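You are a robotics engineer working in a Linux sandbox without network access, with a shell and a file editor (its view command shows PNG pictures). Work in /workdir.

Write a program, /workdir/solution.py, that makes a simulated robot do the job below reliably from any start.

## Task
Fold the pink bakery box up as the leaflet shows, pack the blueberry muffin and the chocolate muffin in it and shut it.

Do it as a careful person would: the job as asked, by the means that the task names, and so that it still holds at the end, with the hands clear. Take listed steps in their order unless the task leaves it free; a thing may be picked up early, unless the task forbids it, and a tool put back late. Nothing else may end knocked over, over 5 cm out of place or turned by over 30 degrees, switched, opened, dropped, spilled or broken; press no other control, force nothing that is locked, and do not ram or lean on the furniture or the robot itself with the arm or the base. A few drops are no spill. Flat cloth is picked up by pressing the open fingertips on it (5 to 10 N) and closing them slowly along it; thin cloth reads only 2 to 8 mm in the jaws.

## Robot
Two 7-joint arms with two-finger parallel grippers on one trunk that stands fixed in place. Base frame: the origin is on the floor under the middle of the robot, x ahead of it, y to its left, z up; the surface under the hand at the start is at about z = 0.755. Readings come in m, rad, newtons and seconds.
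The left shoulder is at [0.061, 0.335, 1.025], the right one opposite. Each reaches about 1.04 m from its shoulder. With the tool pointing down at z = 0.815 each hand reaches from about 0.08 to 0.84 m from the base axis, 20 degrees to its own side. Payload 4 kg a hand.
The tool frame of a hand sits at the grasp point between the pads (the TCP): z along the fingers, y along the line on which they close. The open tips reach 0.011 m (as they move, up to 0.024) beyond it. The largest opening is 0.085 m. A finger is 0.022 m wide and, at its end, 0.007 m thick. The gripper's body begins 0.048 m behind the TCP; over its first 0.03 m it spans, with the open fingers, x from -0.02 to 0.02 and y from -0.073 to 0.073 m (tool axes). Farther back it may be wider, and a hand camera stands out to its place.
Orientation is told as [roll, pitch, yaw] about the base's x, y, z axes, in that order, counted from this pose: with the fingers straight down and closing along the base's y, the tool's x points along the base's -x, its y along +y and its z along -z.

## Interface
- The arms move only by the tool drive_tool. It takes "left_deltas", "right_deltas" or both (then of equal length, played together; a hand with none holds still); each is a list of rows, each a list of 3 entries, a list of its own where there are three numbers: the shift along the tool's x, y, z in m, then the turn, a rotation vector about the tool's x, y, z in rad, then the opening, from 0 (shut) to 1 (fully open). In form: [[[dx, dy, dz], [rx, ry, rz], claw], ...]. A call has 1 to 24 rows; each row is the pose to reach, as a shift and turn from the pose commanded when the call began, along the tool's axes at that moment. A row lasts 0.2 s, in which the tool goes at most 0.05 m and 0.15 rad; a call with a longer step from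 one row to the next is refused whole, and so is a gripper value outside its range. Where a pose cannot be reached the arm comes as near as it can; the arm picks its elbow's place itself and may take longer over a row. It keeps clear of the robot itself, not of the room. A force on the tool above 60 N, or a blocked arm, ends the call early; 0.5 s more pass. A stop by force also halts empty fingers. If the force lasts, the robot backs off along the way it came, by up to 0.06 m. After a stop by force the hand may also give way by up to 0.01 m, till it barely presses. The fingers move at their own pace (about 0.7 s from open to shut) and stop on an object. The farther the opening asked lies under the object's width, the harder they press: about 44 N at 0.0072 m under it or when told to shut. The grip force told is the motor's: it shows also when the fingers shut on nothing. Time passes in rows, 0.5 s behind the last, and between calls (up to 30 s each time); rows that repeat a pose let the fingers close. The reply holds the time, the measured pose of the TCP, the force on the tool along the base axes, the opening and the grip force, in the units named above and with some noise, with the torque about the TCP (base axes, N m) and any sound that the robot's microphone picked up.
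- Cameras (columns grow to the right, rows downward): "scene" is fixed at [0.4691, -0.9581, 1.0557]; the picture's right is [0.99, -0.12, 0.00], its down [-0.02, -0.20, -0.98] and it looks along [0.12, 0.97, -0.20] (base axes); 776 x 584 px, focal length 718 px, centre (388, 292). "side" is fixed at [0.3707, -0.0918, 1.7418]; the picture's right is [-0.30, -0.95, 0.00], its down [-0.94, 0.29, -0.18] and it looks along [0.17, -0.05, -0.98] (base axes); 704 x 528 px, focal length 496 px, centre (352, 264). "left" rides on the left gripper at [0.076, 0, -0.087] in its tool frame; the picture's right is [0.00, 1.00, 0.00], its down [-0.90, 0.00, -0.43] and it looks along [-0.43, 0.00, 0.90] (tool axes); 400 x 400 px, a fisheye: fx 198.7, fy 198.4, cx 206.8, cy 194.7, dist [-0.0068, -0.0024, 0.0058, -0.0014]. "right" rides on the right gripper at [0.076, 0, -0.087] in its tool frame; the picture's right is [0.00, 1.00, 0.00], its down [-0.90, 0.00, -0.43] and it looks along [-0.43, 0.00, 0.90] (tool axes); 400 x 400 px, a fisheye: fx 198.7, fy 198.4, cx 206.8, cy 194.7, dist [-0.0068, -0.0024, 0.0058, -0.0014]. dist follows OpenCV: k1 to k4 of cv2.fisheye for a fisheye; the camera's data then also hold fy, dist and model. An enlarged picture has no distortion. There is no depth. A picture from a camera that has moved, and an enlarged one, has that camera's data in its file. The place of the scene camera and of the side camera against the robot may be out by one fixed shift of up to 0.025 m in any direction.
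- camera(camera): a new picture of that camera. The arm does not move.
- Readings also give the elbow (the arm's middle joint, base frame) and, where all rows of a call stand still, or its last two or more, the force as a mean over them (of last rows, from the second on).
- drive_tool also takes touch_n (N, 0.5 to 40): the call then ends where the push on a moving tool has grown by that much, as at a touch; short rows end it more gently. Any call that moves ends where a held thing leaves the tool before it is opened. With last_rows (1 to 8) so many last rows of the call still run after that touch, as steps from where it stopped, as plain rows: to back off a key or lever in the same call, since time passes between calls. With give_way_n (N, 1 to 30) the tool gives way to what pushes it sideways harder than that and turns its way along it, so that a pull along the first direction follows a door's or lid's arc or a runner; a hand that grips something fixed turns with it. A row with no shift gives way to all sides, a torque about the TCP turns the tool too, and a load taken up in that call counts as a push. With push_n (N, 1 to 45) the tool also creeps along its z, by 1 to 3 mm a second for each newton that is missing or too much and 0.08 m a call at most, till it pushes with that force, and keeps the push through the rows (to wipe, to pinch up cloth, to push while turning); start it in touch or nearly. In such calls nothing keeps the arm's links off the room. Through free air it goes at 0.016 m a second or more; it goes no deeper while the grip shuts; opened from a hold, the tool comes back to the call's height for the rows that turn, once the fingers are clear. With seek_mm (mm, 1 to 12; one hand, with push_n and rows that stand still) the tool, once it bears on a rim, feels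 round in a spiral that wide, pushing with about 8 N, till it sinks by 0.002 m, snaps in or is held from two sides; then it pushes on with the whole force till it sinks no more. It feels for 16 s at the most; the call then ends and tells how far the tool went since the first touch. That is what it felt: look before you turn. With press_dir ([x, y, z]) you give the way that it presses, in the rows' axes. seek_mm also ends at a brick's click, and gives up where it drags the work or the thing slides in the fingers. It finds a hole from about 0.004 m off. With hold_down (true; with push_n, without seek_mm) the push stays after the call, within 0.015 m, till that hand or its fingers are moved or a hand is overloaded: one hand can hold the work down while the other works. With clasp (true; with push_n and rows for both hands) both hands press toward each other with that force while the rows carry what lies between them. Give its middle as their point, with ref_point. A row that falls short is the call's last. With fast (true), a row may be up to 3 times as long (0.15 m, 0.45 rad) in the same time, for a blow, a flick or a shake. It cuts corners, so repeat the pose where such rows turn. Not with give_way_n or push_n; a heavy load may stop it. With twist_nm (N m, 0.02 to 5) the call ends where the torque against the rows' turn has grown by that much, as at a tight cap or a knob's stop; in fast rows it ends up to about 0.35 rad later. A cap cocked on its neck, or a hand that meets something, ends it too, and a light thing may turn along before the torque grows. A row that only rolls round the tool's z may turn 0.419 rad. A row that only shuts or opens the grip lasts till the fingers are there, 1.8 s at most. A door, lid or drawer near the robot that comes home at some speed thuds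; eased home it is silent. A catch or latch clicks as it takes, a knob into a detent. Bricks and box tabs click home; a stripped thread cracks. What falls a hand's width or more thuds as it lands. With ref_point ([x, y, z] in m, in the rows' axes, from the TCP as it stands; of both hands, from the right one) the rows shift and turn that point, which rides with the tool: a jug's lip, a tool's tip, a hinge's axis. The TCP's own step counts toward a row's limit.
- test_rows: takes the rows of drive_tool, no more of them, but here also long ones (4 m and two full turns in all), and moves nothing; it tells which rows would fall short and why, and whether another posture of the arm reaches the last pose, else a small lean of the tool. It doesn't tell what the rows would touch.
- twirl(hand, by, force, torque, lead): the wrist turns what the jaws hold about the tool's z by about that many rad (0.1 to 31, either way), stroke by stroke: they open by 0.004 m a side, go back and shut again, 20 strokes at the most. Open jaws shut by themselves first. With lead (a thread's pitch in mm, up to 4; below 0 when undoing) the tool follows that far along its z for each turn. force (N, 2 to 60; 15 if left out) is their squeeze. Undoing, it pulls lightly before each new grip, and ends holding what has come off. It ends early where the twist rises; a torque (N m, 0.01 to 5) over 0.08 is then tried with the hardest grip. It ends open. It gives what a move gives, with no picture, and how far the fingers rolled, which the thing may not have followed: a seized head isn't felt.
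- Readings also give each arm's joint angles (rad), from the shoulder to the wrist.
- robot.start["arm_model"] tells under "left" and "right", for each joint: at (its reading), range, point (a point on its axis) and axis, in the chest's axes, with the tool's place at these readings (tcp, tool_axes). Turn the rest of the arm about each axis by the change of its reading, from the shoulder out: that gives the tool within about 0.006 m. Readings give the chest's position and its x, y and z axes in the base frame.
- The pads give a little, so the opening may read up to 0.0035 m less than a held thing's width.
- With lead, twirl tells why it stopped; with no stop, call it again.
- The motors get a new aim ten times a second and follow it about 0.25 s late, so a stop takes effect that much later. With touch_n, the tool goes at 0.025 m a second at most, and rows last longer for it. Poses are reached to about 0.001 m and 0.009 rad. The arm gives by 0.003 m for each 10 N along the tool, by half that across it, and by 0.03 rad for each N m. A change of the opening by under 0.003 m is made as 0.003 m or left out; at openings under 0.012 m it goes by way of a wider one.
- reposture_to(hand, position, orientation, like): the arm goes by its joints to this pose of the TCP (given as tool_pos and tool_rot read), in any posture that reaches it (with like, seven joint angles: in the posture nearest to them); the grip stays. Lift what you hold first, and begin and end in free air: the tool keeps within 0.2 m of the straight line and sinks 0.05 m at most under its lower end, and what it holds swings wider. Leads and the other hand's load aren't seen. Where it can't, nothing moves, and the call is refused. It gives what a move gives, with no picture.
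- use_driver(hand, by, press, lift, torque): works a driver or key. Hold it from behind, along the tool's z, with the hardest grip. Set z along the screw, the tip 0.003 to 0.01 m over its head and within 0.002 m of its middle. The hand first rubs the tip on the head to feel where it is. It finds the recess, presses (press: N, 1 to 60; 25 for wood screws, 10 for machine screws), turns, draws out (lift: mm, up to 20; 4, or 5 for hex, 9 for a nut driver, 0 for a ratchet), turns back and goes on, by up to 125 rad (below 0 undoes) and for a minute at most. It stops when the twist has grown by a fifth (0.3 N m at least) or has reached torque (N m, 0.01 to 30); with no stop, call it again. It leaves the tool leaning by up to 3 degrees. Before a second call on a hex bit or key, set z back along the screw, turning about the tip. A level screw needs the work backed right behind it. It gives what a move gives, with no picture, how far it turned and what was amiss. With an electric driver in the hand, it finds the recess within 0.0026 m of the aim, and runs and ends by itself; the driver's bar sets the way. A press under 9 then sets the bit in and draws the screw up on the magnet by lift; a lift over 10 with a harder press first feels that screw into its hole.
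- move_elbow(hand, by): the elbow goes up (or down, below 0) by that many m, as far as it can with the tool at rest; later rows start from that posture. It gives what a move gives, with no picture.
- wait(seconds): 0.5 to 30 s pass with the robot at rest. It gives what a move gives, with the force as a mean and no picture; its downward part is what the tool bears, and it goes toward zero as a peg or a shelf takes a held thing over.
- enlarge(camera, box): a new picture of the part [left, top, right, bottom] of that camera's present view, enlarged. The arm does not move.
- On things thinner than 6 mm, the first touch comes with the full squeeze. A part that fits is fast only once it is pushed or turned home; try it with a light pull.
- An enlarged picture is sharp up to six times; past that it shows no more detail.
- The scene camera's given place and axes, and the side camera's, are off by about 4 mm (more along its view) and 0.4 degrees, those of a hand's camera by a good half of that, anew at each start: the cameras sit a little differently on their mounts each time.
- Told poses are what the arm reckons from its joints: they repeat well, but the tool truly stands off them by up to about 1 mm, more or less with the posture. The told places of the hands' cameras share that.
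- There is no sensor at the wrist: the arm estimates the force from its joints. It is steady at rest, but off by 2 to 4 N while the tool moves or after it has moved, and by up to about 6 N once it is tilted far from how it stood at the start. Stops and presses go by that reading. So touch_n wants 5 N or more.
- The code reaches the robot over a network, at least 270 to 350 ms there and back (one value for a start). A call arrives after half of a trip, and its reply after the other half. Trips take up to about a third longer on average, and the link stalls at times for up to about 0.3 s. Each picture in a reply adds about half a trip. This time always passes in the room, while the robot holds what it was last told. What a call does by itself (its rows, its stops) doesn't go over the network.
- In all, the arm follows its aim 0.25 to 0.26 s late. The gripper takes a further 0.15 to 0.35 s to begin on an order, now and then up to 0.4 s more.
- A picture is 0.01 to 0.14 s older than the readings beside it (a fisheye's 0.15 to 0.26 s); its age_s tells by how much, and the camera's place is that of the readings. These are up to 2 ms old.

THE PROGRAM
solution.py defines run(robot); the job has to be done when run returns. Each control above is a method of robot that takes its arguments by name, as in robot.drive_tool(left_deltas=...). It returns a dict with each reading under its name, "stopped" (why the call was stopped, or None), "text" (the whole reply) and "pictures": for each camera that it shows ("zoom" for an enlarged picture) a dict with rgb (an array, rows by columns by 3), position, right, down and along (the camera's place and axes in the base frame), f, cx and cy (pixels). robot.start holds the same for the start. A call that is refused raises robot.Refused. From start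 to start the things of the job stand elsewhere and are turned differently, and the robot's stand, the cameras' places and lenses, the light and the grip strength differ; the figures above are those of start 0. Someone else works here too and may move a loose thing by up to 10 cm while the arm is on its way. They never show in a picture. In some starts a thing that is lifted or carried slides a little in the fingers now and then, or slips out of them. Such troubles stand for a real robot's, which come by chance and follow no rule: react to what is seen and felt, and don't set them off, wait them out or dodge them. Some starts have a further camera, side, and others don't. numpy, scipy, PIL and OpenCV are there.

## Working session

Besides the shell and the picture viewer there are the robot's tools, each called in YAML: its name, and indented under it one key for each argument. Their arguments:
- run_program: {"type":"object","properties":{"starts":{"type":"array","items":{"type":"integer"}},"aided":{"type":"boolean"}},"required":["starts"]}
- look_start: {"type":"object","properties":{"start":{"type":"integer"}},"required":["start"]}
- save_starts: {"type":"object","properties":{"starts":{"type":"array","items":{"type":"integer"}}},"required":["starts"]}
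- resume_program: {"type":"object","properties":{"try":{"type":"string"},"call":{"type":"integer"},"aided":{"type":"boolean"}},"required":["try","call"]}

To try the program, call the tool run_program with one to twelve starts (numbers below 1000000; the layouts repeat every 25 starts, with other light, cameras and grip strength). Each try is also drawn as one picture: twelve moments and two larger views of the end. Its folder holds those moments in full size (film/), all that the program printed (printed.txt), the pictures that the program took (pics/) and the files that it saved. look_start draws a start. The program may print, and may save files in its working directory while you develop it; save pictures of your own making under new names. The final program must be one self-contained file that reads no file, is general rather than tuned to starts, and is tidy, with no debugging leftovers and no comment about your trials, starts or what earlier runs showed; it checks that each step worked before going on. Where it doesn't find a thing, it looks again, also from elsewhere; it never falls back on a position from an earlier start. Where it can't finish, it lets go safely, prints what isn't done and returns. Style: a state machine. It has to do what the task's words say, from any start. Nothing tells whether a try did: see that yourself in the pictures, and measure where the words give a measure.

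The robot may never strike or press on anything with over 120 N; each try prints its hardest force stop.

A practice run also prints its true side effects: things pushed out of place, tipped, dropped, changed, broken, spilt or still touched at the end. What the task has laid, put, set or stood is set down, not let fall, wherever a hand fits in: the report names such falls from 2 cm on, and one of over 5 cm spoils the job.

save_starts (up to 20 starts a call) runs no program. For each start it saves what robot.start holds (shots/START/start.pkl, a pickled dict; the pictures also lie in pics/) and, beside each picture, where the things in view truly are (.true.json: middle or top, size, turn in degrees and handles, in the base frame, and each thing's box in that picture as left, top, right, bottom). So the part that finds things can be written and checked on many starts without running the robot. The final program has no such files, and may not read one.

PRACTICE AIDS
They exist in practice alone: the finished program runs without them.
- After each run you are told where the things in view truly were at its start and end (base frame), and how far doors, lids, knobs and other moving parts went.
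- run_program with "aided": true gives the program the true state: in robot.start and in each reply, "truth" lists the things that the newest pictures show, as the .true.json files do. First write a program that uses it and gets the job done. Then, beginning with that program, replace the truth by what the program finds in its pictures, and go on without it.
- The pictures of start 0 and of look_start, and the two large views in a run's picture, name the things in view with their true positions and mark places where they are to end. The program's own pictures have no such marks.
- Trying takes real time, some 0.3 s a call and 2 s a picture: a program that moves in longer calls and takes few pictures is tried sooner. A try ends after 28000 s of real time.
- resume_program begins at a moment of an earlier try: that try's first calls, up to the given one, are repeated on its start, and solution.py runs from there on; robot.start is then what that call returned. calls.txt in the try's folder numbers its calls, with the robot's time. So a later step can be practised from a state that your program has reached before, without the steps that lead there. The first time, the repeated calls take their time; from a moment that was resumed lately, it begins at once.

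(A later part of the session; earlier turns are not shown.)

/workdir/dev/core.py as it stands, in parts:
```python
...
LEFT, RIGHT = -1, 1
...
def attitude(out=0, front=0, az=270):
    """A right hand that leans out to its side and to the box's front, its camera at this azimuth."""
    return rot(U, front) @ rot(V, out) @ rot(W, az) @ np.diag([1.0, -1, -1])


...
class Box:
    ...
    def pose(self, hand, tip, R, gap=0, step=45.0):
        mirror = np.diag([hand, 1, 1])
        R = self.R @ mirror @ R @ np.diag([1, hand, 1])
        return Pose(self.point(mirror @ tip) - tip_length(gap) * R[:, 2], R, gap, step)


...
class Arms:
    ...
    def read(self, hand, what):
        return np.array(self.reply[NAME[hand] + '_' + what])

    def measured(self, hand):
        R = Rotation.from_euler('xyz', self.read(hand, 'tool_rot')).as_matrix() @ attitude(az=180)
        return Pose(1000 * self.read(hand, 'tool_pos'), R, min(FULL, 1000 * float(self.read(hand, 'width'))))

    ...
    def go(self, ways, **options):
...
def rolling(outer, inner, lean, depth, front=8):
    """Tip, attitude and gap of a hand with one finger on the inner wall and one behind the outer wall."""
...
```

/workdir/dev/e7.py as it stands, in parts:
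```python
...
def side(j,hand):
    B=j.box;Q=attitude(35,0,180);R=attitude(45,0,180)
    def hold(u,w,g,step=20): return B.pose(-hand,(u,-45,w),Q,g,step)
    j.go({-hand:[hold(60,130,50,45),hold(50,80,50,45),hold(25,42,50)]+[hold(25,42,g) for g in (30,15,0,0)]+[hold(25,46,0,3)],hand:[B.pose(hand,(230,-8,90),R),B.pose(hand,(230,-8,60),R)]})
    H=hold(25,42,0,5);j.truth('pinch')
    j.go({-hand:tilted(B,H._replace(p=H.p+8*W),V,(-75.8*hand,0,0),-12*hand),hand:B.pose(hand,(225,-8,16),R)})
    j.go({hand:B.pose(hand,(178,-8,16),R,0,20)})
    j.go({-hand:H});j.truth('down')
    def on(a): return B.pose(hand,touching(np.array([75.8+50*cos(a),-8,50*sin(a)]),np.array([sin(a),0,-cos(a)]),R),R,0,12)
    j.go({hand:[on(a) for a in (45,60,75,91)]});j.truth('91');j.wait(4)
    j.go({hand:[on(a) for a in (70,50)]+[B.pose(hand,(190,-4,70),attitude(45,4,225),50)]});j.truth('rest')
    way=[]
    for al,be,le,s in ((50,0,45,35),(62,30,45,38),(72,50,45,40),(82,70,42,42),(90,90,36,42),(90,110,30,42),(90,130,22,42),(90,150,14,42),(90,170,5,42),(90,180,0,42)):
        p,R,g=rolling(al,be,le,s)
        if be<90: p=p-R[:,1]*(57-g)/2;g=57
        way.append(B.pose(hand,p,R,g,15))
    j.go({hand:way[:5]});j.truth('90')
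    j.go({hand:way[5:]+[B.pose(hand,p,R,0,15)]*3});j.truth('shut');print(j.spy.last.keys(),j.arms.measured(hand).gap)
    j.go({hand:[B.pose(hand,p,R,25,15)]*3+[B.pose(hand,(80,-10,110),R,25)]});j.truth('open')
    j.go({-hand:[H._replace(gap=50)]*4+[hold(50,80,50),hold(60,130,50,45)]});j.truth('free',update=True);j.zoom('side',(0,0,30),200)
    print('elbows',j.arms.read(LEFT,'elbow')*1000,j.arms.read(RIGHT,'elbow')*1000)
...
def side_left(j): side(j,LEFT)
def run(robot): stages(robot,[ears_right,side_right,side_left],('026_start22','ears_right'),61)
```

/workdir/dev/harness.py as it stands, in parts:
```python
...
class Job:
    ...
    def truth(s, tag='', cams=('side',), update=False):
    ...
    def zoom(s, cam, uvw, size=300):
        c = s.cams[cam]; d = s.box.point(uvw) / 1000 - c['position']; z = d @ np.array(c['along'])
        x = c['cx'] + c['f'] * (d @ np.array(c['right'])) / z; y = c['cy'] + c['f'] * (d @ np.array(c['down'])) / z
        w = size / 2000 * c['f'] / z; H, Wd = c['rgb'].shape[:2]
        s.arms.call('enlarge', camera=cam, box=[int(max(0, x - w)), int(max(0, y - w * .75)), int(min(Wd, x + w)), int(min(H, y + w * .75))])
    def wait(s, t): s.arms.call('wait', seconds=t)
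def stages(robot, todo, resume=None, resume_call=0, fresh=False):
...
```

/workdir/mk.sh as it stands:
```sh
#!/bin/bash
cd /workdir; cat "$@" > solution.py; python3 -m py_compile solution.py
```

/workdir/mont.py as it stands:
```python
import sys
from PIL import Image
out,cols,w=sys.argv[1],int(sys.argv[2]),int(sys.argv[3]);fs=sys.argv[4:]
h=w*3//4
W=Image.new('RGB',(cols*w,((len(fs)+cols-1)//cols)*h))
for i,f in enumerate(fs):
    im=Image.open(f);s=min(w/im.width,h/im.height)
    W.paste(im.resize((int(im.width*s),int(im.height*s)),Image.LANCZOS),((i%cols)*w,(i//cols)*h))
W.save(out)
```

resume_program:
  try: "027_start22"
  call: 91
  aided: true

```text
start 22: the program ran to its end; ended at 221 s after 16 calls; force stops 0; side effects: muffin box front is still touched; picture: runs/028_start22/film.png
truly, at the start (base frame, m): pink bakery box middle [0.506, -0.135, 0.756], turned -91.0 degrees; blueberry muffin middle [0.478, 0.162, 0.787], turned 84.0 degrees; pink bakery box inside top [0.51, -0.135, 0.757], turned -91.0 degrees; chocolate muffin middle [0.577, 0.152, 0.787], turned 124.0 degrees; muffin board middle [0.528, 0.157, 0.761], turned -96.0 degrees; pink bakery box right outer wall middle [0.505, -0.242, 0.756], turned to -0.0 degrees (shut 90.0, open 0.0); pink bakery box right wall top middle [0.504, -0.275, 0.756], turned to -0.0 degrees (shut 90.0, open 0.0); pink bakery box right front ear middle [0.432, -0.226, 0.756], turned to -0.0 degrees (shut 90.0, open 0.0); pink bakery box right inner wall middle [0.504, -0.308, 0.756], turned to -0.0 degrees (shut 90.0, open 0.0); pink bakery box right back ear middle [0.577, -0.228, 0.756], turned to 0.0 degrees (shut 90.0, open 0.0); pink bakery box front wall middle [0.432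, -0.134, 0.756], turned to 0.0 degrees (shut 90.0, open 0.0); pink bakery box left inner wall middle [0.508, 0.038, 0.756], turned to -0.0 degrees (shut 90.0, open 0.0); pink bakery box back wall middle [0.58, -0.136, 0.756], turned to -0.0 degrees (shut 90.0, open 0.0); pink bakery box right lid wing middle [0.653, -0.227, 0.756], turned to 0.0 degrees (shut 90.0, open 0.0); pink bakery box left wall top middle [0.507, 0.005, 0.756], turned to -0.0 degrees (shut 90.0, open 0.0); pink bakery box lid middle [0.654, -0.137, 0.756], turned to -0.0 degrees (shut 90.0, open 0.0)
truly, at the end (base frame, m): pink bakery box middle [0.417, -0.155, 0.756], turned -93.0 degrees; pink bakery box inside top [0.421, -0.155, 0.757], turned -93.0 degrees; chocolate muffin middle [0.577, 0.152, 0.787], turned 124.0 degrees; pink bakery box front wall middle [0.374, -0.152, 0.787], turned to 90.2 degrees (shut 90.0, open 0.0); pink bakery box left front ear middle [0.396, -0.08, 0.785], turned to 91.2 degrees (shut 90.0, open 0.0); pink bakery box right wall top middle [0.413, -0.228, 0.819], turned to 81.8 degrees (shut 90.0, open 0.0); pink bakery box right lid wing middle [0.481, -0.248, 0.857], turned to -1.2 degrees (shut 90.0, open 0.0); pink bakery box left back ear middle [0.454, -0.082, 0.789], turned to 88.0 degrees (shut 90.0, open 0.0); pink bakery box right inner wall middle [0.413, -0.225, 0.789], turned to 97.5 degrees (shut 90.0, open 0.0); pink bakery box left outer wall middle [0.423, -0.048, 0.756], turned to 0.6 degrees (shut 90.0, open 0.0); pink bakery box right outer wall middle [0.413, -0.23, 0.788], turned to 89.6 degrees (shut 90.0, open 0.0); pink bakery box right front ear middle [0.388, -0.227, 0.785], turned to 89.4 degrees (shut 90.0, open 0.0); pink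 bakery box back wall middle [0.468, -0.157, 0.786], turned to 75.6 degrees (shut 90.0, open 0.0); pink bakery box right back ear middle [0.446, -0.23, 0.789], turned to 89.3 degrees (shut 90.0, open 0.0); pink bakery box lid middle [0.486, -0.158, 0.857], turned to 0.6 degrees (shut 90.0, open 0.0); pink bakery box left wall top middle [0.425, -0.014, 0.757], turned to 1.2 degrees (shut 90.0, open 0.0)
truly, parts that move: pink bakery box right outer wall turns from 90 (shut) to 0 (open) degrees: -0 at the start, -0 to 90.4 on the way, 89.6 at the end; pink bakery box right wall top turns from 90 (shut) to 0 (open) degrees: -0 at the start, -0 to 102.9 on the way, 81.8 at the end; pink bakery box right front ear turns from 90 (shut) to 0 (open) degrees: -0 at the start, -12.6 to 153.9 on the way, 89.4 at the end; pink bakery box right inner wall turns from 90 (shut) to 0 (open) degrees: -0 at the start, -0 to 106.7 on the way, 97.5 at the end; pink bakery box right back ear turns from 90 (shut) to 0 (open) degrees: 0 at the start, -0.6 to 150.6 on the way, 89.3 at the end; pink bakery box front wall turns from 90 (shut) to 0 (open) degrees: 0 at the start, 0 to 92.5 on the way, 90.2 at the end; pink bakery box left inner wall turns from 90 (shut) to 0 (open) degrees: -0 at the start, -0 to -0 on the way, -0 at the end; pink bakery box back wall turns from 90 (shut) to 0 (open) degrees: -0 at the start, -0 to 91.2 on the way, 75.6 at the end
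== fin call 91 t 202.0
[93] 146 bw=76 fw=90 l=1 lbe=88 lfe=91 rbe=90 rfe=90 riw=44 rlw=-1 row=90 rwt=103 | [-0.8 -3.   1. ] (-93.0, 0) F [-0.8 -0.2 -2.7] [ 1.9 -0.4  0.5]
[60.7 -4.1 27.3] 31.91573632933881
[95] (26, 25.6) bw=76 fw=90 l=1 lbe=88 lfe=91 rbe=90 rfe=90 riw=50 rlw=-1 row=90 rwt=103 | [ 0.2 -3.   1. ] (-93.0, 0) F [-1.  -1.  -2.4] [ 1.  -0.2  1.3]
[97] (21, 21.2) bw=76 fw=90 l=1 lbe=88 lfe=91 rbe=90 rfe=90 riw=55 rlw=-1 row=90 rwt=103 | [ 0.2 -3.   1. ] (-93.0, 0) F [-0.1 -1.4 -1.6] [2.7 0.9 0.6]
[99] (16, 16.400000000000002) bw=76 fw=90 l=1 lbe=88 lfe=91 rbe=89 rfe=89 riw=64 rlw=-1 row=89 rwt=100 | [ 0.2 -3.   1. ] (-93.0, 0) F [-0.5 -1.9 -0.6] [ 3.9  2.1 -0.4]
[101] (11, 14.0) bw=76 fw=90 l=1 lbe=88 lfe=91 rbe=89 rfe=89 riw=78 rlw=-1 row=89 rwt=90 | [ 1.2 -2.9  2. ] (-93.0, 1) F [-0.7 -2.9 -2.9] [ 1.7  1.8 -1.4]
[103] (6, 6.4) bw=76 fw=91 l=1 lbe=88 lfe=91 rbe=89 rfe=89 riw=107 rlw=-1 row=90 rwt=74 | [ 1.2 -2.9  2. ] (-93.0, 1) F [-1.3 -3.  -1.4] [ 2.6  3.3 -0.7]
[105] (0, 6.4) bw=76 fw=91 l=1 lbe=88 lfe=91 rbe=89 rfe=89 riw=107 rlw=-1 row=90 rwt=74 | [ 1.2 -2.9  2. ] (-93.0, 1) F [ 0.  -2.4 -0.7] [ 2.9  3.8 -0.4]
[107] open bw=76 fw=90 lbe=88 lfe=91 rbe=89 rfe=89 riw=98 rlw=-1 row=90 rwt=82 | [ 0.2 -3.   1. ] (-93.0, 0) F [-1.1 -0.3 -1.2] [ 0.6 -1.5  0.1]
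== end call 107 t 220.1
```

```bash
cd /workdir; python3 - <<'E'
s=open('dev/e7.py').read()
a=s.index("    way=[]\n");b=s.index("    j.go({-hand:[H._replace(gap=50)]")
s=s[:a]+'''    way=[]
    for al,be,le,s in ((50,0,45,35),(62,30,45,38),(72,50,45,40),(82,70,42,42),(90,90,36,42),(90,110,28,42),(90,125,16,44),(90,138,5,46),(90,146,-3,46)):
        p,R,g=rolling(al,be,le,s)
        if be<90: p=p-R[:,1]*(57-g)/2;g=57
        way.append(B.pose(hand,p,R,g,15))
    for g,le,dw in ((26,-2,.5),(21,-1,1),(16,0,1.5),(11,0,2),(6,0,2.5),(0,0,2.5)):
        R=attitude(le,8);P=B.pose(hand,(76.6-max(g,6)/2,-4,p[2]+dw),R,g,15);way+=[P,P]
    j.go({hand:way+[P]*2});j.truth(('shut',j.arms.measured(hand).gap))
    j.go({hand:[P._replace(gap=25)]*3+[B.pose(hand,(80,-10,110),R,25)]});j.truth('open')
'''+s[b:s.index('def run(robot)')]
open('dev/e7.py','w').write(s)
E
cat > dev/e8.py <<'E'
def letgo(j):
    B=j.box=Box(417,-155,-93);Q=attitude(35,0,180);H=j.arms.aim[LEFT]
    j.go({LEFT:[H._replace(gap=50)]*4+[B.pose(LEFT,(50,-45,80),Q,50),B.pose(LEFT,(60,-45,130),Q,50)]});j.truth('free',update=True)
def splay(j):
    B=j.box;R=attitude(0,0,180)
    j.go({RIGHT:B.pose(RIGHT,(200,0,130),attitude(20,0,180)),LEFT:[B.pose(LEFT,(40,-15,130),R,0)]})
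    j.go({LEFT:[B.pose(LEFT,(0,-5,100),R,0),B.pose(LEFT,(0,0,40),R,10,20)]+[B.pose(LEFT,(0,0,40),R,g,20) for g in (30,45,55,60,65,70,75,75,75)]});j.truth('splay')
    j.go({LEFT:[B.pose(LEFT,(0,0,40),R,40)]*3+[B.pose(LEFT,(0,-5,130),R,40)]});j.truth('rest',update=True)
def muffin(j):
    B=j.box;R=attitude(0,0,180);m=np.array([478,162,767.]);M=Box(478,162,B.yaw)
    j.go({LEFT:[M.pose(LEFT,(0,0,130),R,75),M.pose(LEFT,(0,0,12+14),R,75,25)]});j.zoom('scene',B.R.T@(m-B.c)+25*W,130)
    for g in (63,60,57,54,51,48):
        j.go({LEFT:[M.pose(LEFT,(0,0,12+14),R,g)]*3});print(g,j.arms.measured(LEFT).gap,j.arms.read(LEFT,'grasp_force'),j.arms.read(LEFT,'contact_force'))
    j.zoom('scene',B.R.T@(m-B.c)+25*W,130);j.wait(1);print(j.spy.last['left_mean force'] if 'left_mean force' in j.spy.last else j.spy.last['text'])
    j.go({LEFT:[M.pose(LEFT,(0,0,50),R,g,10)]});j.wait(1);print(j.spy.last['text'],list(j.spy.last));j.zoom('scene',B.R.T@(m-B.c)+25*W,130)
def run(robot): stages(robot,[letgo,side_left,splay,muffin],('027_start22','side_right'),106,True)
E
./mk.sh dev/core.py dev/harness.py dev/e7.py dev/e8.py; tail -2 runs/028_start22/calls.txt
```

```text
106 220.1 s drive_tool
107 220.4 s camera
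```

resume_program:
  try: "028_start22"
  call: 106
  aided: true

```text
start 22: the program ran to its end; ended at 305 s after 45 calls; force stops 0; side effects: muffin blueberry is still touched; picture: runs/029_start22/film.png
truly, at the start (base frame, m): pink bakery box middle [0.506, -0.135, 0.756], turned -91.0 degrees; blueberry muffin middle [0.478, 0.162, 0.787], turned 84.0 degrees; pink bakery box inside top [0.51, -0.135, 0.757], turned -91.0 degrees; chocolate muffin middle [0.577, 0.152, 0.787], turned 124.0 degrees; muffin board middle [0.528, 0.157, 0.761], turned -96.0 degrees; pink bakery box right outer wall middle [0.505, -0.242, 0.756], turned to -0.0 degrees (shut 90.0, open 0.0); pink bakery box right wall top middle [0.504, -0.275, 0.756], turned to -0.0 degrees (shut 90.0, open 0.0); pink bakery box right front ear middle [0.432, -0.226, 0.756], turned to -0.0 degrees (shut 90.0, open 0.0); pink bakery box right inner wall middle [0.504, -0.308, 0.756], turned to -0.0 degrees (shut 90.0, open 0.0); pink bakery box right back ear middle [0.577, -0.228, 0.756], turned to 0.0 degrees (shut 90.0, open 0.0); pink bakery box front wall middle [0.432, -0.134, 0.756], turned to 0.0 degrees (shut 90.0, open 0.0); pink bakery box left inner wall middle [0.508, 0.038, 0.756], turned to -0.0 degrees (shut 90.0, open 0.0); pink bakery box back wall middle [0.58, -0.136, 0.756], turned to -0.0 degrees (shut 90.0, open 0.0); pink bakery box right lid wing middle [0.653, -0.227, 0.756], turned to 0.0 degrees (shut 90.0, open 0.0); pink bakery box left wall top middle [0.507, 0.005, 0.756], turned to -0.0 degrees (shut 90.0, open 0.0); pink bakery box lid middle [0.654, -0.137, 0.756], turned to -0.0 degrees (shut 90.0, open 0.0)
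truly, at the end (base frame, m): pink bakery box middle [0.406, -0.155, 0.756], turned -93.0 degrees; blueberry muffin middle [0.477, 0.162, 0.81], turned 83.0 degrees; pink bakery box inside top [0.41, -0.155, 0.757], turned -93.0 degrees; chocolate muffin middle [0.577, 0.152, 0.787], turned 124.0 degrees; muffin board middle [0.528, 0.157, 0.761], turned -96.0 degrees; pink bakery box right lid wing middle [0.484, -0.249, 0.853], turned to -1.2 degrees (shut 90.0, open 0.0); pink bakery box right wall top middle [0.403, -0.228, 0.818], turned to 82.6 degrees (shut 90.0, open 0.0); pink bakery box right outer wall middle [0.403, -0.231, 0.787], turned to 89.6 degrees (shut 90.0, open 0.0); pink bakery box right back ear middle [0.44, -0.23, 0.79], turned to 89.2 degrees (shut 90.0, open 0.0); pink bakery box right inner wall middle [0.403, -0.225, 0.788], turned to 96.7 degrees (shut 90.0, open 0.0); pink bakery box right front ear middle [0.378, -0.227, 0.785], turned to 89.3 degrees (shut 90.0, open 0.0); pink bakery box lid middle [0.488, -0.158, 0.853], turned to 0.6 degrees (shut 90.0, open 0.0); pink bakery box tuck flap middle [0.513, -0.16, 0.919], turned to 1.1 degrees (shut 90.0, open 0.0); pink bakery box left lid wing middle [0.492, -0.068, 0.853], turned to 0.0 degrees (shut 90.0, open 0.0); pink bakery box front wall middle [0.363, -0.153, 0.787], turned to 89.7 degrees (shut 90.0, open 0.0); pink bakery box back wall middle [0.461, -0.157, 0.785], turned to 68.2 degrees (shut 90.0, open 0.0)
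truly, parts that move: pink bakery box right outer wall turns from 90 (shut) to 0 (open) degrees: -0 at the start, -0 to 90.4 on the way, 89.6 at the end; pink bakery box right wall top turns from 90 (shut) to 0 (open) degrees: -0 at the start, -0 to 102.9 on the way, 82.6 at the end; pink bakery box right front ear turns from 90 (shut) to 0 (open) degrees: -0 at the start, -0 to 90.1 on the way, 89.3 at the end; pink bakery box right inner wall turns from 90 (shut) to 0 (open) degrees: -0 at the start, -0 to 106.7 on the way, 96.7 at the end; pink bakery box right back ear turns from 90 (shut) to 0 (open) degrees: 0 at the start, 0 to 90 on the way, 89.2 at the end; pink bakery box front wall turns from 90 (shut) to 0 (open) degrees: 0 at the start, 0 to 90.7 on the way, 89.7 at the end; pink bakery box left inner wall turns from 90 (shut) to 0 (open) degrees: -0 at the start, -0 to 106.5 on the way, 96.6 at the end; pink bakery box back wall turns from 90 (shut) to 0 (open) degrees: -0 at the start, -0 to 76.4 on the way, 68.2 at the end
d pose is now the measured one']
51 51.6 0.6 [-0.5  0.2 -1.2]
STOP 141 stopped in row 3 (left hand): the held thing left the tool; the commanded pose is now the measured one
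  TXT 141 ['stopped in row 3 (left hand): the held thing left the tool; the commanded pose is now the measured one']
STOP 142 stopped in row 3 (left hand): the held thing left the tool; the commanded pose is now the measured one
  TXT 142 ['stopped in row 3 (left hand): the held thing left the tool; the commanded pose is now the measured one']
STOP 143 stopped in row 3 (left hand): the held thing left the tool; the commanded pose is now the measured one
  TXT 143 ['stopped in row 3 (left hand): the held thing left the tool; the commanded pose is now the measured one']
STOP 144 stopped in row 3 (left hand): the held thing left the tool; the commanded pose is now the measured one
  TXT 144 ['stopped in row 3 (left hand): the held thing left the tool; the commanded pose is now the measured one']
STOP 145 stopped in row 3 (left hand): the held thing left the tool; the commanded pose is now the measured one
  TXT 145 ['stopped in row 3 (left hand): the held thing left the tool; the commanded pose is now the measured one']
48 49.7 2.3 [ 1.2 -0.1 -0.1]
[1.18, -0.15, -0.01]
time_s: 304.4
left_tool_pos: [0.4777, 0.1622, 0.8257]
left_tool_rot: [-0.003, -0.002, 1.522]
left_contact_force: [-0.7, -0.2, -2.3]
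left_mean force: [-0.74, -0.24, -2.31]
left_ft_torque: [-0.02, -0.1, -0.04]
left_width: 0.0491
left_grasp_force: 2.2
left_joint angles: [1.065, 0.878, 1.14, 1.831, 2.224, -1.072, -1.082]
left_elbow: [0.2269, 0.048, 1.289]
right_tool_pos: [0.4043, -0.362, 0.9069]
right_tool_rot: [-0.001, 0.346, -1.627]
right_contact_force: [1.1, -0.2, -0.3]
right_mean force: [1.24, -0.13, -0.41]
right_ft_torque: [0.0, 0.26, 0.01]
right_width: 0.0
right_grasp_force: 16.8
right_joint angles: [-1.161, 0.639, -1.148, 1.983, 0.293, 0.902, 1.422]
right_elbow: [0.15, -0.5589, 1.366]
chest position: [-0.0002, 0.0001, 1.0248]
chest axes: [[1.0, 0.0, 0.0], [0.0, 1.0, 0.0], [0.0, 0.0, 1.0]] ['stopped', 'text', 'time_s', 'left_tool_pos', 'left_tool_rot', 'left_contact_force', 'left_mean force', 'left_ft_torque', 'left_width', 'left_grasp_force', 'left_joint angles', 'left_elbow', 'right_tool_pos', 'right_tool_rot', 'right_contact_force', 'right_mean force', 'right_ft_torque', 'right_width', 'right_grasp_force', 'right_joint angles', 'right_elbow', 'chest position', 'chest axes', 'truth', 'pictures']
== end call 151 t 304.4
```

```bash
cd /workdir; grep -v TXT runs/029_start22/printed.txt | head -32 | cut -c1-200; python3 mont.py pics/m.png 2 600 runs/029_start22/pics/*zoom*.png
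```

```text
== letgo call 106 t 220.1
[108] free fw=90 lbe=88 lfe=91 rbe=89 rfe=89 riw=98 rlw=-1 row=90 rwt=82 tf=1 | [0. 0. 1.] (-93.0, 0) F [-0.4 -0.3 -2.9] [ 2.  -0.6  0.8]
== side_left call 108 t 223.3
[110] pinch bw=76 fw=88 lfe=91 liw=1 lwt=1 rbe=89 rfe=89 riw=97 rlw=-1 row=90 rwt=82 | [-0.9 -2.   3. ] (-93.0, 3) F [-1.1  0.9 -1.5] [ 3.1 -1.1 -1.8]
[114] down bw=75 fw=90 lfe=91 liw=8 low=14 lwt=8 rbe=89 rfe=89 riw=97 row=90 rwt=82 | [ 0.1 -2.   1. ] (-93.0, 0) F [-2.  -0.1 -1.7] [ 2.  -4.3  3.5]
[116] 91 fw=90 lbe=90 lfe=91 liw=5 low=90 lwt=9 rbe=89 rfe=89 riw=97 row=90 rwt=82 | [ 1.1 -1.9  1. ] (-93.0, 0) F [-1.6  3.9 -2.3] [ 1.5 -4.   1.2]
[119] rest bw=75 fw=90 lfe=91 liw=5 low=49 lwt=9 rbe=89 rfe=89 riw=97 row=90 rwt=82 | [ 0.1 -2.   1. ] (-93.0, 0) F [-1.6 -0.7 -3.1] [ 1.4 -3.5  1. ]
[122] ('shut', 6.4) fw=89 lbe=89 lfe=89 liw=106 low=90 lwt=74 rbe=89 rfe=89 riw=97 row=90 rwt=83 | [ 0.1 -2.   1. ] (-93.0, 0) F [-0.8  0.5 -1.3] [ 1.2 -0.6  0.9]
[124] open bw=75 fw=90 lfe=89 liw=97 low=90 lwt=82 rbe=89 rfe=89 riw=97 row=90 rwt=83 | [ 0.1 -2.   1. ] (-93.0, 0) F [ 1.9 -1.3 -2.5] [ 1.1 -1.3  2.3]
[126] free lbe=89 lfe=89 liw=97 low=90 lwt=82 rfe=89 riw=97 rlw=-1 row=90 rwt=83 | [ 0.1 -2.   1. ] (-93.0, 0) F [ 0.6 -1.7 -1.7] [-0.6 -2.2 -1.7]
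elbows [  99.9   39.2 1326. ] [ 179.7 -577.2 1344. ]
== splay call 127 t 265.0
[130] splay bw=68 fw=90 lbe=89 lfe=89 liw=97 low=90 lwt=83 rbe=89 rfe=89 riw=97 row=90 rwt=83 | [ 0.5 -9.   1. ] (-93.0, 0) F [ 0.1 -1.2 -0.7] [ 1.2 -0.2 -0.5]
[132] rest bw=68 fw=90 liw=97 low=90 lwt=83 riw=97 rlw=-1 row=90 rwt=83 tf=1 | [ 0.5 -9.   1. ] (-93.0, 0) F [ 1.5 -0.6 -3.7] [ 1.2 -0.2 -0.7]
== muffin call 132 t 275.7
63 63.2 0.1 [ 0.1  1.2 -2.9]
60 60.1 0.0 [ 0.9  0.1 -2.7]
57 57.2 0.0 [ 0.6 -1.6 -3. ]
54 54.0 0.7 [ 0.8 -1.7 -2.9]
STOP 139 stopped in row 3 (left hand): the held thing left the tool; the commanded pose is now the measured one
51 51.6 0.6 [-0.5  0.2 -1.2]
STOP 141 stopped in row 3 (left hand): the held thing left the tool; the commanded pose is now the measured one
STOP 142 stopped in row 3 (left hand): the held thing left the tool; the commanded pose is now the measured one
STOP 143 stopped in row 3 (left hand): the held thing left the tool; the commanded pose is now the measured one
STOP 144 stopped in row 3 (left hand): the held thing left the tool; the commanded pose is now the measured one
STOP 145 stopped in row 3 (left hand): the held thing left the tool; the commanded pose is now the measured one
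48 49.7 2.3 [ 1.2 -0.1 -0.1]
[1.18, -0.15, -0.01]
time_s: 304.4
left_tool_pos: [0.4777, 0.1622, 0.8257]
left_tool_rot: [-0.003, -0.002, 1.522]
left_contact_force: [-0.7, -0.2, -2.3]
```

View /workdir/pics/m.png

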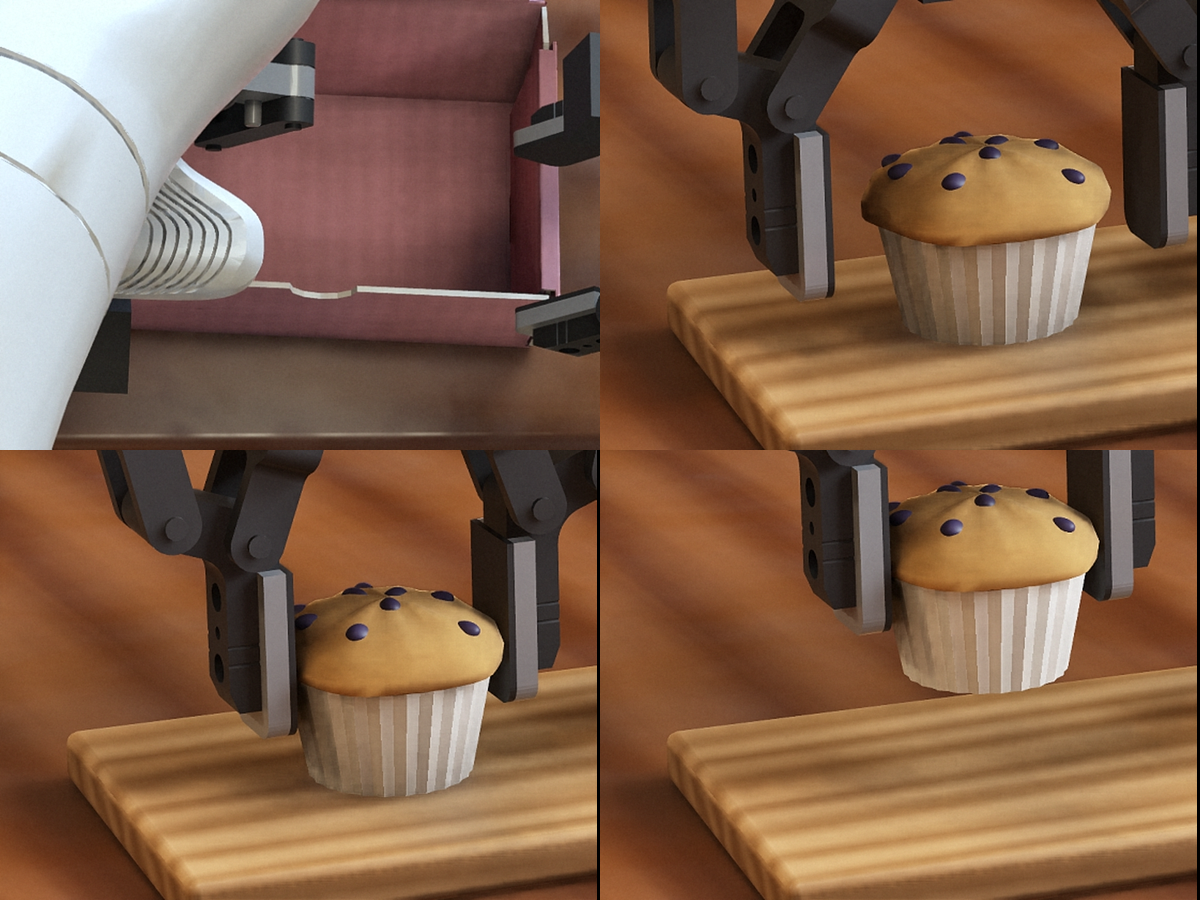

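```bash
cd /workdir; cat > dev/e9.py <<'E'
def put(j,u,h,g):
    B=j.box;R=attitude(0,0,180)
    j.go({LEFT:[B.pose(LEFT,(u,8,130),R,g),B.pose(LEFT,(u,13,70),R,g,25),B.pose(LEFT,(u,14,h+2.6),R,g,10)]});j.truth('in');print(j.arms.read(LEFT,'grasp_force'))
    j.zoom('scene',(0,0,50),250)
    j.go({LEFT:[B.pose(LEFT,(u,15,h+2.6),R,56)]*4+[B.pose(LEFT,(u,15,60),R,56,10),B.pose(LEFT,(u,5,130),R,56)]});j.truth('out',update=True)
    for n,t in j.spy.T.items():
        if n.endswith('muffin'): print(n,j.box.R.T@(np.array(t['centre'])*1000-j.box.c),t.get('tilt'))
def first(j):
    j.box=Box(406,-155,-93);H=j.arms.aim[LEFT]._replace(gap=45);j.arms.aim[RIGHT]=j.arms.aim[RIGHT]._replace(gap=0)
    j.go({LEFT:[H]*3+[H._replace(p=H.p+80*W)]});print(j.arms.measured(LEFT).gap,j.arms.read(LEFT,'grasp_force'))
    put(j,-29,14,45)
def second(j):
    B=j.box;R=attitude(0,0,180);M=Box(577,152,B.yaw)
    j.go({LEFT:[M.pose(LEFT,(0,0,130),R,75),M.pose(LEFT,(0,0,12+19),R,75,25)]})
    j.go({LEFT:[M.pose(LEFT,(0,0,12+19),R,45)]*5});print(j.arms.measured(LEFT).gap,j.arms.read(LEFT,'grasp_force'))
    j.go({LEFT:[M.pose(LEFT,(0,0,130),R,45,25),B.pose(LEFT,(170,0,130),R,45)]});print(j.arms.measured(LEFT).gap,j.arms.read(LEFT,'grasp_force'))
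    put(j,29,19,45)
    j.go({LEFT:B.pose(LEFT,(150,-25,130),attitude(20,10,200),40)});j.zoom('side',(0,0,30),220)
def run(robot): stages(robot,[first,second],('029_start22','end'),149,True)
E
./mk.sh dev/core.py dev/harness.py dev/e9.py; tail -3 runs/029_start22/calls.txt
```

```text
149 302.6 s drive_tool
150 304.4 s wait
151 304.7 s enlarge
```

resume_program:
  try: "029_start22"
  call: 150
  aided: true

```text
start 22: the program ran to its end; ended at 337 s after 17 calls; force stops 0; side effects: muffin blueberry was dropped, not set down; picture: runs/030_start22/film.png
truly, at the start (base frame, m): pink bakery box middle [0.506, -0.135, 0.756], turned -91.0 degrees; blueberry muffin middle [0.478, 0.162, 0.787], turned 84.0 degrees; pink bakery box inside top [0.51, -0.135, 0.757], turned -91.0 degrees; chocolate muffin middle [0.577, 0.152, 0.787], turned 124.0 degrees; muffin board middle [0.528, 0.157, 0.761], turned -96.0 degrees; pink bakery box right outer wall middle [0.505, -0.242, 0.756], turned to -0.0 degrees (shut 90.0, open 0.0); pink bakery box right wall top middle [0.504, -0.275, 0.756], turned to -0.0 degrees (shut 90.0, open 0.0); pink bakery box right front ear middle [0.432, -0.226, 0.756], turned to -0.0 degrees (shut 90.0, open 0.0); pink bakery box right inner wall middle [0.504, -0.308, 0.756], turned to -0.0 degrees (shut 90.0, open 0.0); pink bakery box right back ear middle [0.577, -0.228, 0.756], turned to 0.0 degrees (shut 90.0, open 0.0); pink bakery box front wall middle [0.432, -0.134, 0.756], turned to 0.0 degrees (shut 90.0, open 0.0); pink bakery box left inner wall middle [0.508, 0.038, 0.756], turned to -0.0 degrees (shut 90.0, open 0.0); pink bakery box back wall middle [0.58, -0.136, 0.756], turned to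 -0.0 degrees (shut 90.0, open 0.0); pink bakery box right lid wing middle [0.653, -0.227, 0.756], turned to 0.0 degrees (shut 90.0, open 0.0); pink bakery box left wall top middle [0.507, 0.005, 0.756], turned to -0.0 degrees (shut 90.0, open 0.0); pink bakery box lid middle [0.654, -0.137, 0.756], turned to -0.0 degrees (shut 90.0, open 0.0)
truly, at the end (base frame, m): pink bakery box middle [0.408, -0.153, 0.756], turned -93.0 degrees; blueberry muffin middle [0.364, 0.222, 0.779], turned 67.0 degrees; pink bakery box inside top [0.412, -0.153, 0.757], turned -93.0 degrees; chocolate muffin middle [0.424, -0.125, 0.777], turned 125.0 degrees; pink bakery box left wall top middle [0.412, -0.079, 0.818], turned to 82.3 degrees (shut 90.0, open 0.0); pink bakery box left lid wing middle [0.5, -0.067, 0.85], turned to 0.0 degrees (shut 90.0, open 0.0); pink bakery box left front ear middle [0.385, -0.078, 0.786], turned to 89.3 degrees (shut 90.0, open 0.0); pink bakery box left outer wall middle [0.412, -0.077, 0.787], turned to 89.5 degrees (shut 90.0, open 0.0); pink bakery box left inner wall middle [0.412, -0.082, 0.788], turned to 97.0 degrees (shut 90.0, open 0.0); pink bakery box right lid wing middle [0.491, -0.248, 0.85], turned to -1.2 degrees (shut 90.0, open 0.0); pink bakery box left back ear middle [0.451, -0.082, 0.79], turned to 89.2 degrees (shut 90.0, open 0.0); pink bakery box right wall top middle [0.404, -0.227, 0.818], turned to 82.7 degrees (shut 90.0, open 0.0); pink bakery box right outer wall middle [0.404, -0.229, 0.787], turned to 89.5 degrees (shut 90.0, open 0.0); pink bakery box right back ear middle [0.443, -0.229, 0.79], turned to 89.2 degrees (shut 90.0, open 0.0); pink bakery box right inner wall middle [0.405, -0.224, 0.788], turned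 to 96.6 degrees (shut 90.0, open 0.0); pink bakery box right front ear middle [0.378, -0.225, 0.786], turned to 89.3 degrees (shut 90.0, open 0.0)
truly, parts that move: pink bakery box right outer wall turns from 90 (shut) to 0 (open) degrees: -0 at the start, -0 to 89.6 on the way, 89.5 at the end; pink bakery box right wall top turns from 90 (shut) to 0 (open) degrees: -0 at the start, -0 to 82.7 on the way, 82.7 at the end; pink bakery box right front ear turns from 90 (shut) to 0 (open) degrees: -0 at the start, -0 to 89.4 on the way, 89.3 at the end; pink bakery box right inner wall turns from 90 (shut) to 0 (open) degrees: -0 at the start, -0 to 97.7 on the way, 96.6 at the end; pink bakery box right back ear turns from 90 (shut) to 0 (open) degrees: 0 at the start, 0 to 89.3 on the way, 89.2 at the end; pink bakery box front wall turns from 90 (shut) to 0 (open) degrees: 0 at the start, 0 to 90.5 on the way, 86.7 at the end; pink bakery box left inner wall turns from 90 (shut) to 0 (open) degrees: -0 at the start, -0 to 106.6 on the way, 97 at the end; pink bakery box back wall turns from 90 (shut) to 0 (open) degrees: -0 at the start, -0 to 75.6 on the way, 64.9 at the end
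== first call 149 t 304.6
STOP 150 stopped in row 5 (left hand): the held thing left the tool; the commanded pose is now the measured one
  TXT 150 ['heard: thud', 'stopped in row 5 (left hand): the held thing left the tool; the commanded pose is now the measured one']
44.5 0.0
[153] in bw=69 fw=90 lbe=89 liw=97 low=90 lwt=82 rbe=89 rfe=89 riw=97 row=90 rwt=83 | [-1.9 -1.1  2. ] (-93.0, 1) F [-0.3  0.4  0. ] [ 2.6  0.2 -1.3]
0.0
[156] out bw=65 fw=87 liw=97 lwt=82 rbe=89 rfe=89 riw=97 rlw=-1 row=90 rwt=83 tf=1 | [-2.1  1.9  1. ] (-93.0, 0) F [ 0.  -0.2 -1.1] [ 2.7  0.2 -1.4]
blueberry muffin [-372.2  -63.6   24. ] 74
chocolate muffin [-313.4  152.8   32. ] 0
== second call 156 t 317.6
46.0 1.9
47.199999999999996 4.0
[161] in bw=65 fw=87 lbe=89 lfe=89 liw=97 low=90 lwt=82 rbe=89 riw=97 row=90 rwt=83 | [0. 0. 1.] (-93.0, 0) F [0.6 1.3 1.1] [2.  0.6 0.1]
4.1
[164] out bw=65 fw=87 lbe=89 lfe=89 liw=97 low=90 lwt=82 riw=97 rwt=83 tf=1 | [0. 0. 1.] (-93.0, 0) F [-0.1  0.1 -2.3] [ 1.8  0.8 -0.2]
blueberry muffin [-372.2  -63.6   24. ] 74
chocolate muffin [-28.8  14.5  22. ] 0
== end call 166 t 335.9
```

View /workdir/runs/030_start22/film.png

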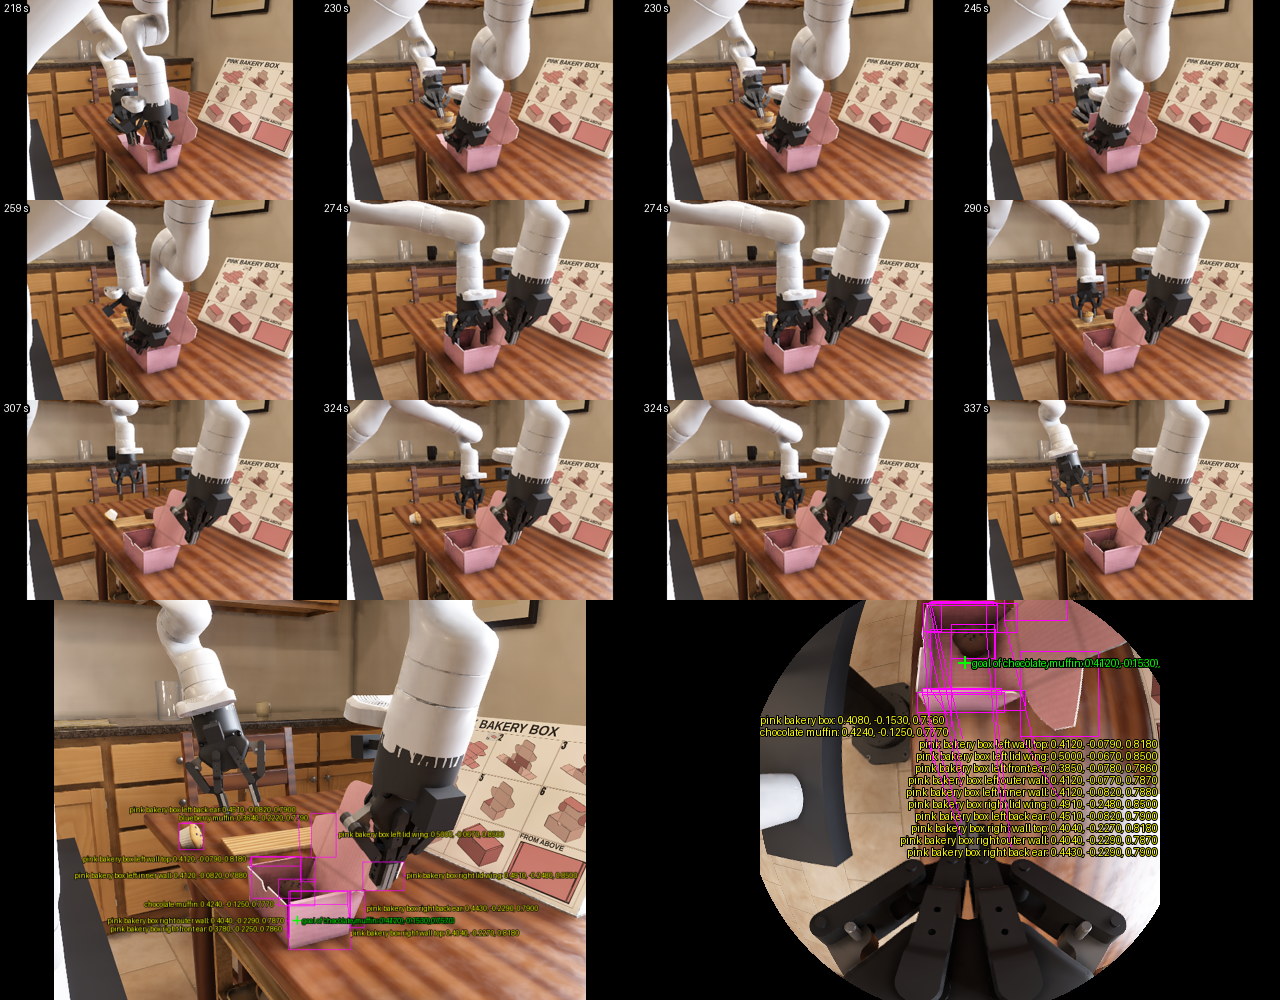

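```bash
cd /workdir; python3 mont.py pics/m.png 3 520 runs/030_start22/pics/*zoom*.png; ls runs/030_start22/pics | grep png | tail -40 | tr '\n' ' '; sed -n 150,156p runs/030_start22/calls.txt
```

```text
197_side.png 198_zoom.png 200_side.png 206_side.png 207_zoom.png 209_side.png 211_zoom.png 150 304.6 s wait
151 307.2 s drive_tool
152 309.2 s drive_tool
153 313.4 s drive_tool
154 313.7 s camera
155 314.2 s enlarge
156 317.6 s drive_tool
```

View /workdir/pics/m.png

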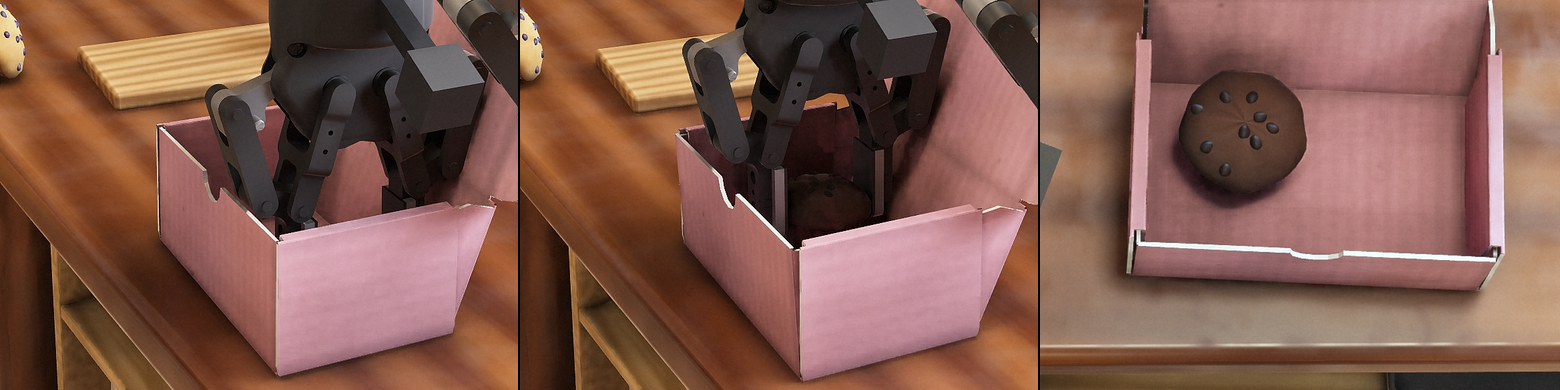

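```bash
cd /workdir; cat > dev/e10.py <<'E'
def grip(j):
    R=attitude(0,0,180);T=dict(j.spy.T)
    g={478:45,497:43}.get(round(T['blueberry muffin']['centre'][0]*1000),41)
    for n in ('blueberry muffin','chocolate muffin'):
        c=np.array(T[n]['centre'])*1000;M=Box(c[0],c[1],-90);log=[]
        def at(w,g,step=25,u=0): return M.pose(LEFT,(u,0,12+17+w),R,g,step)
        def note(): log.append((round(j.arms.measured(LEFT).gap,1),float(j.arms.read(LEFT,'grasp_force'))))
        j.go({LEFT:[at(120,75,45),at(0,75)]})
        j.go({LEFT:[at(0,g)]*5});note()
        for i in range(3): j.wait(.5);note()
        j.go({LEFT:[at(10,g,5)]});note();j.go({LEFT:[at(60,g,10)]});note()
        j.go({LEFT:[at(60,g,25,-100),at(60,g,25,0)]});note()
        j.go({LEFT:[at(10,g,20),at(.5,g,5)]});note()
        j.go({LEFT:[at(.5,70)]*4+[at(120,70)]})
        print(n,T[n]['size'],g,log);g-=2
def run(robot): stages(robot,[grip])
E
./mk.sh dev/core.py dev/harness.py dev/e10.py
```

```text
(no output)
```

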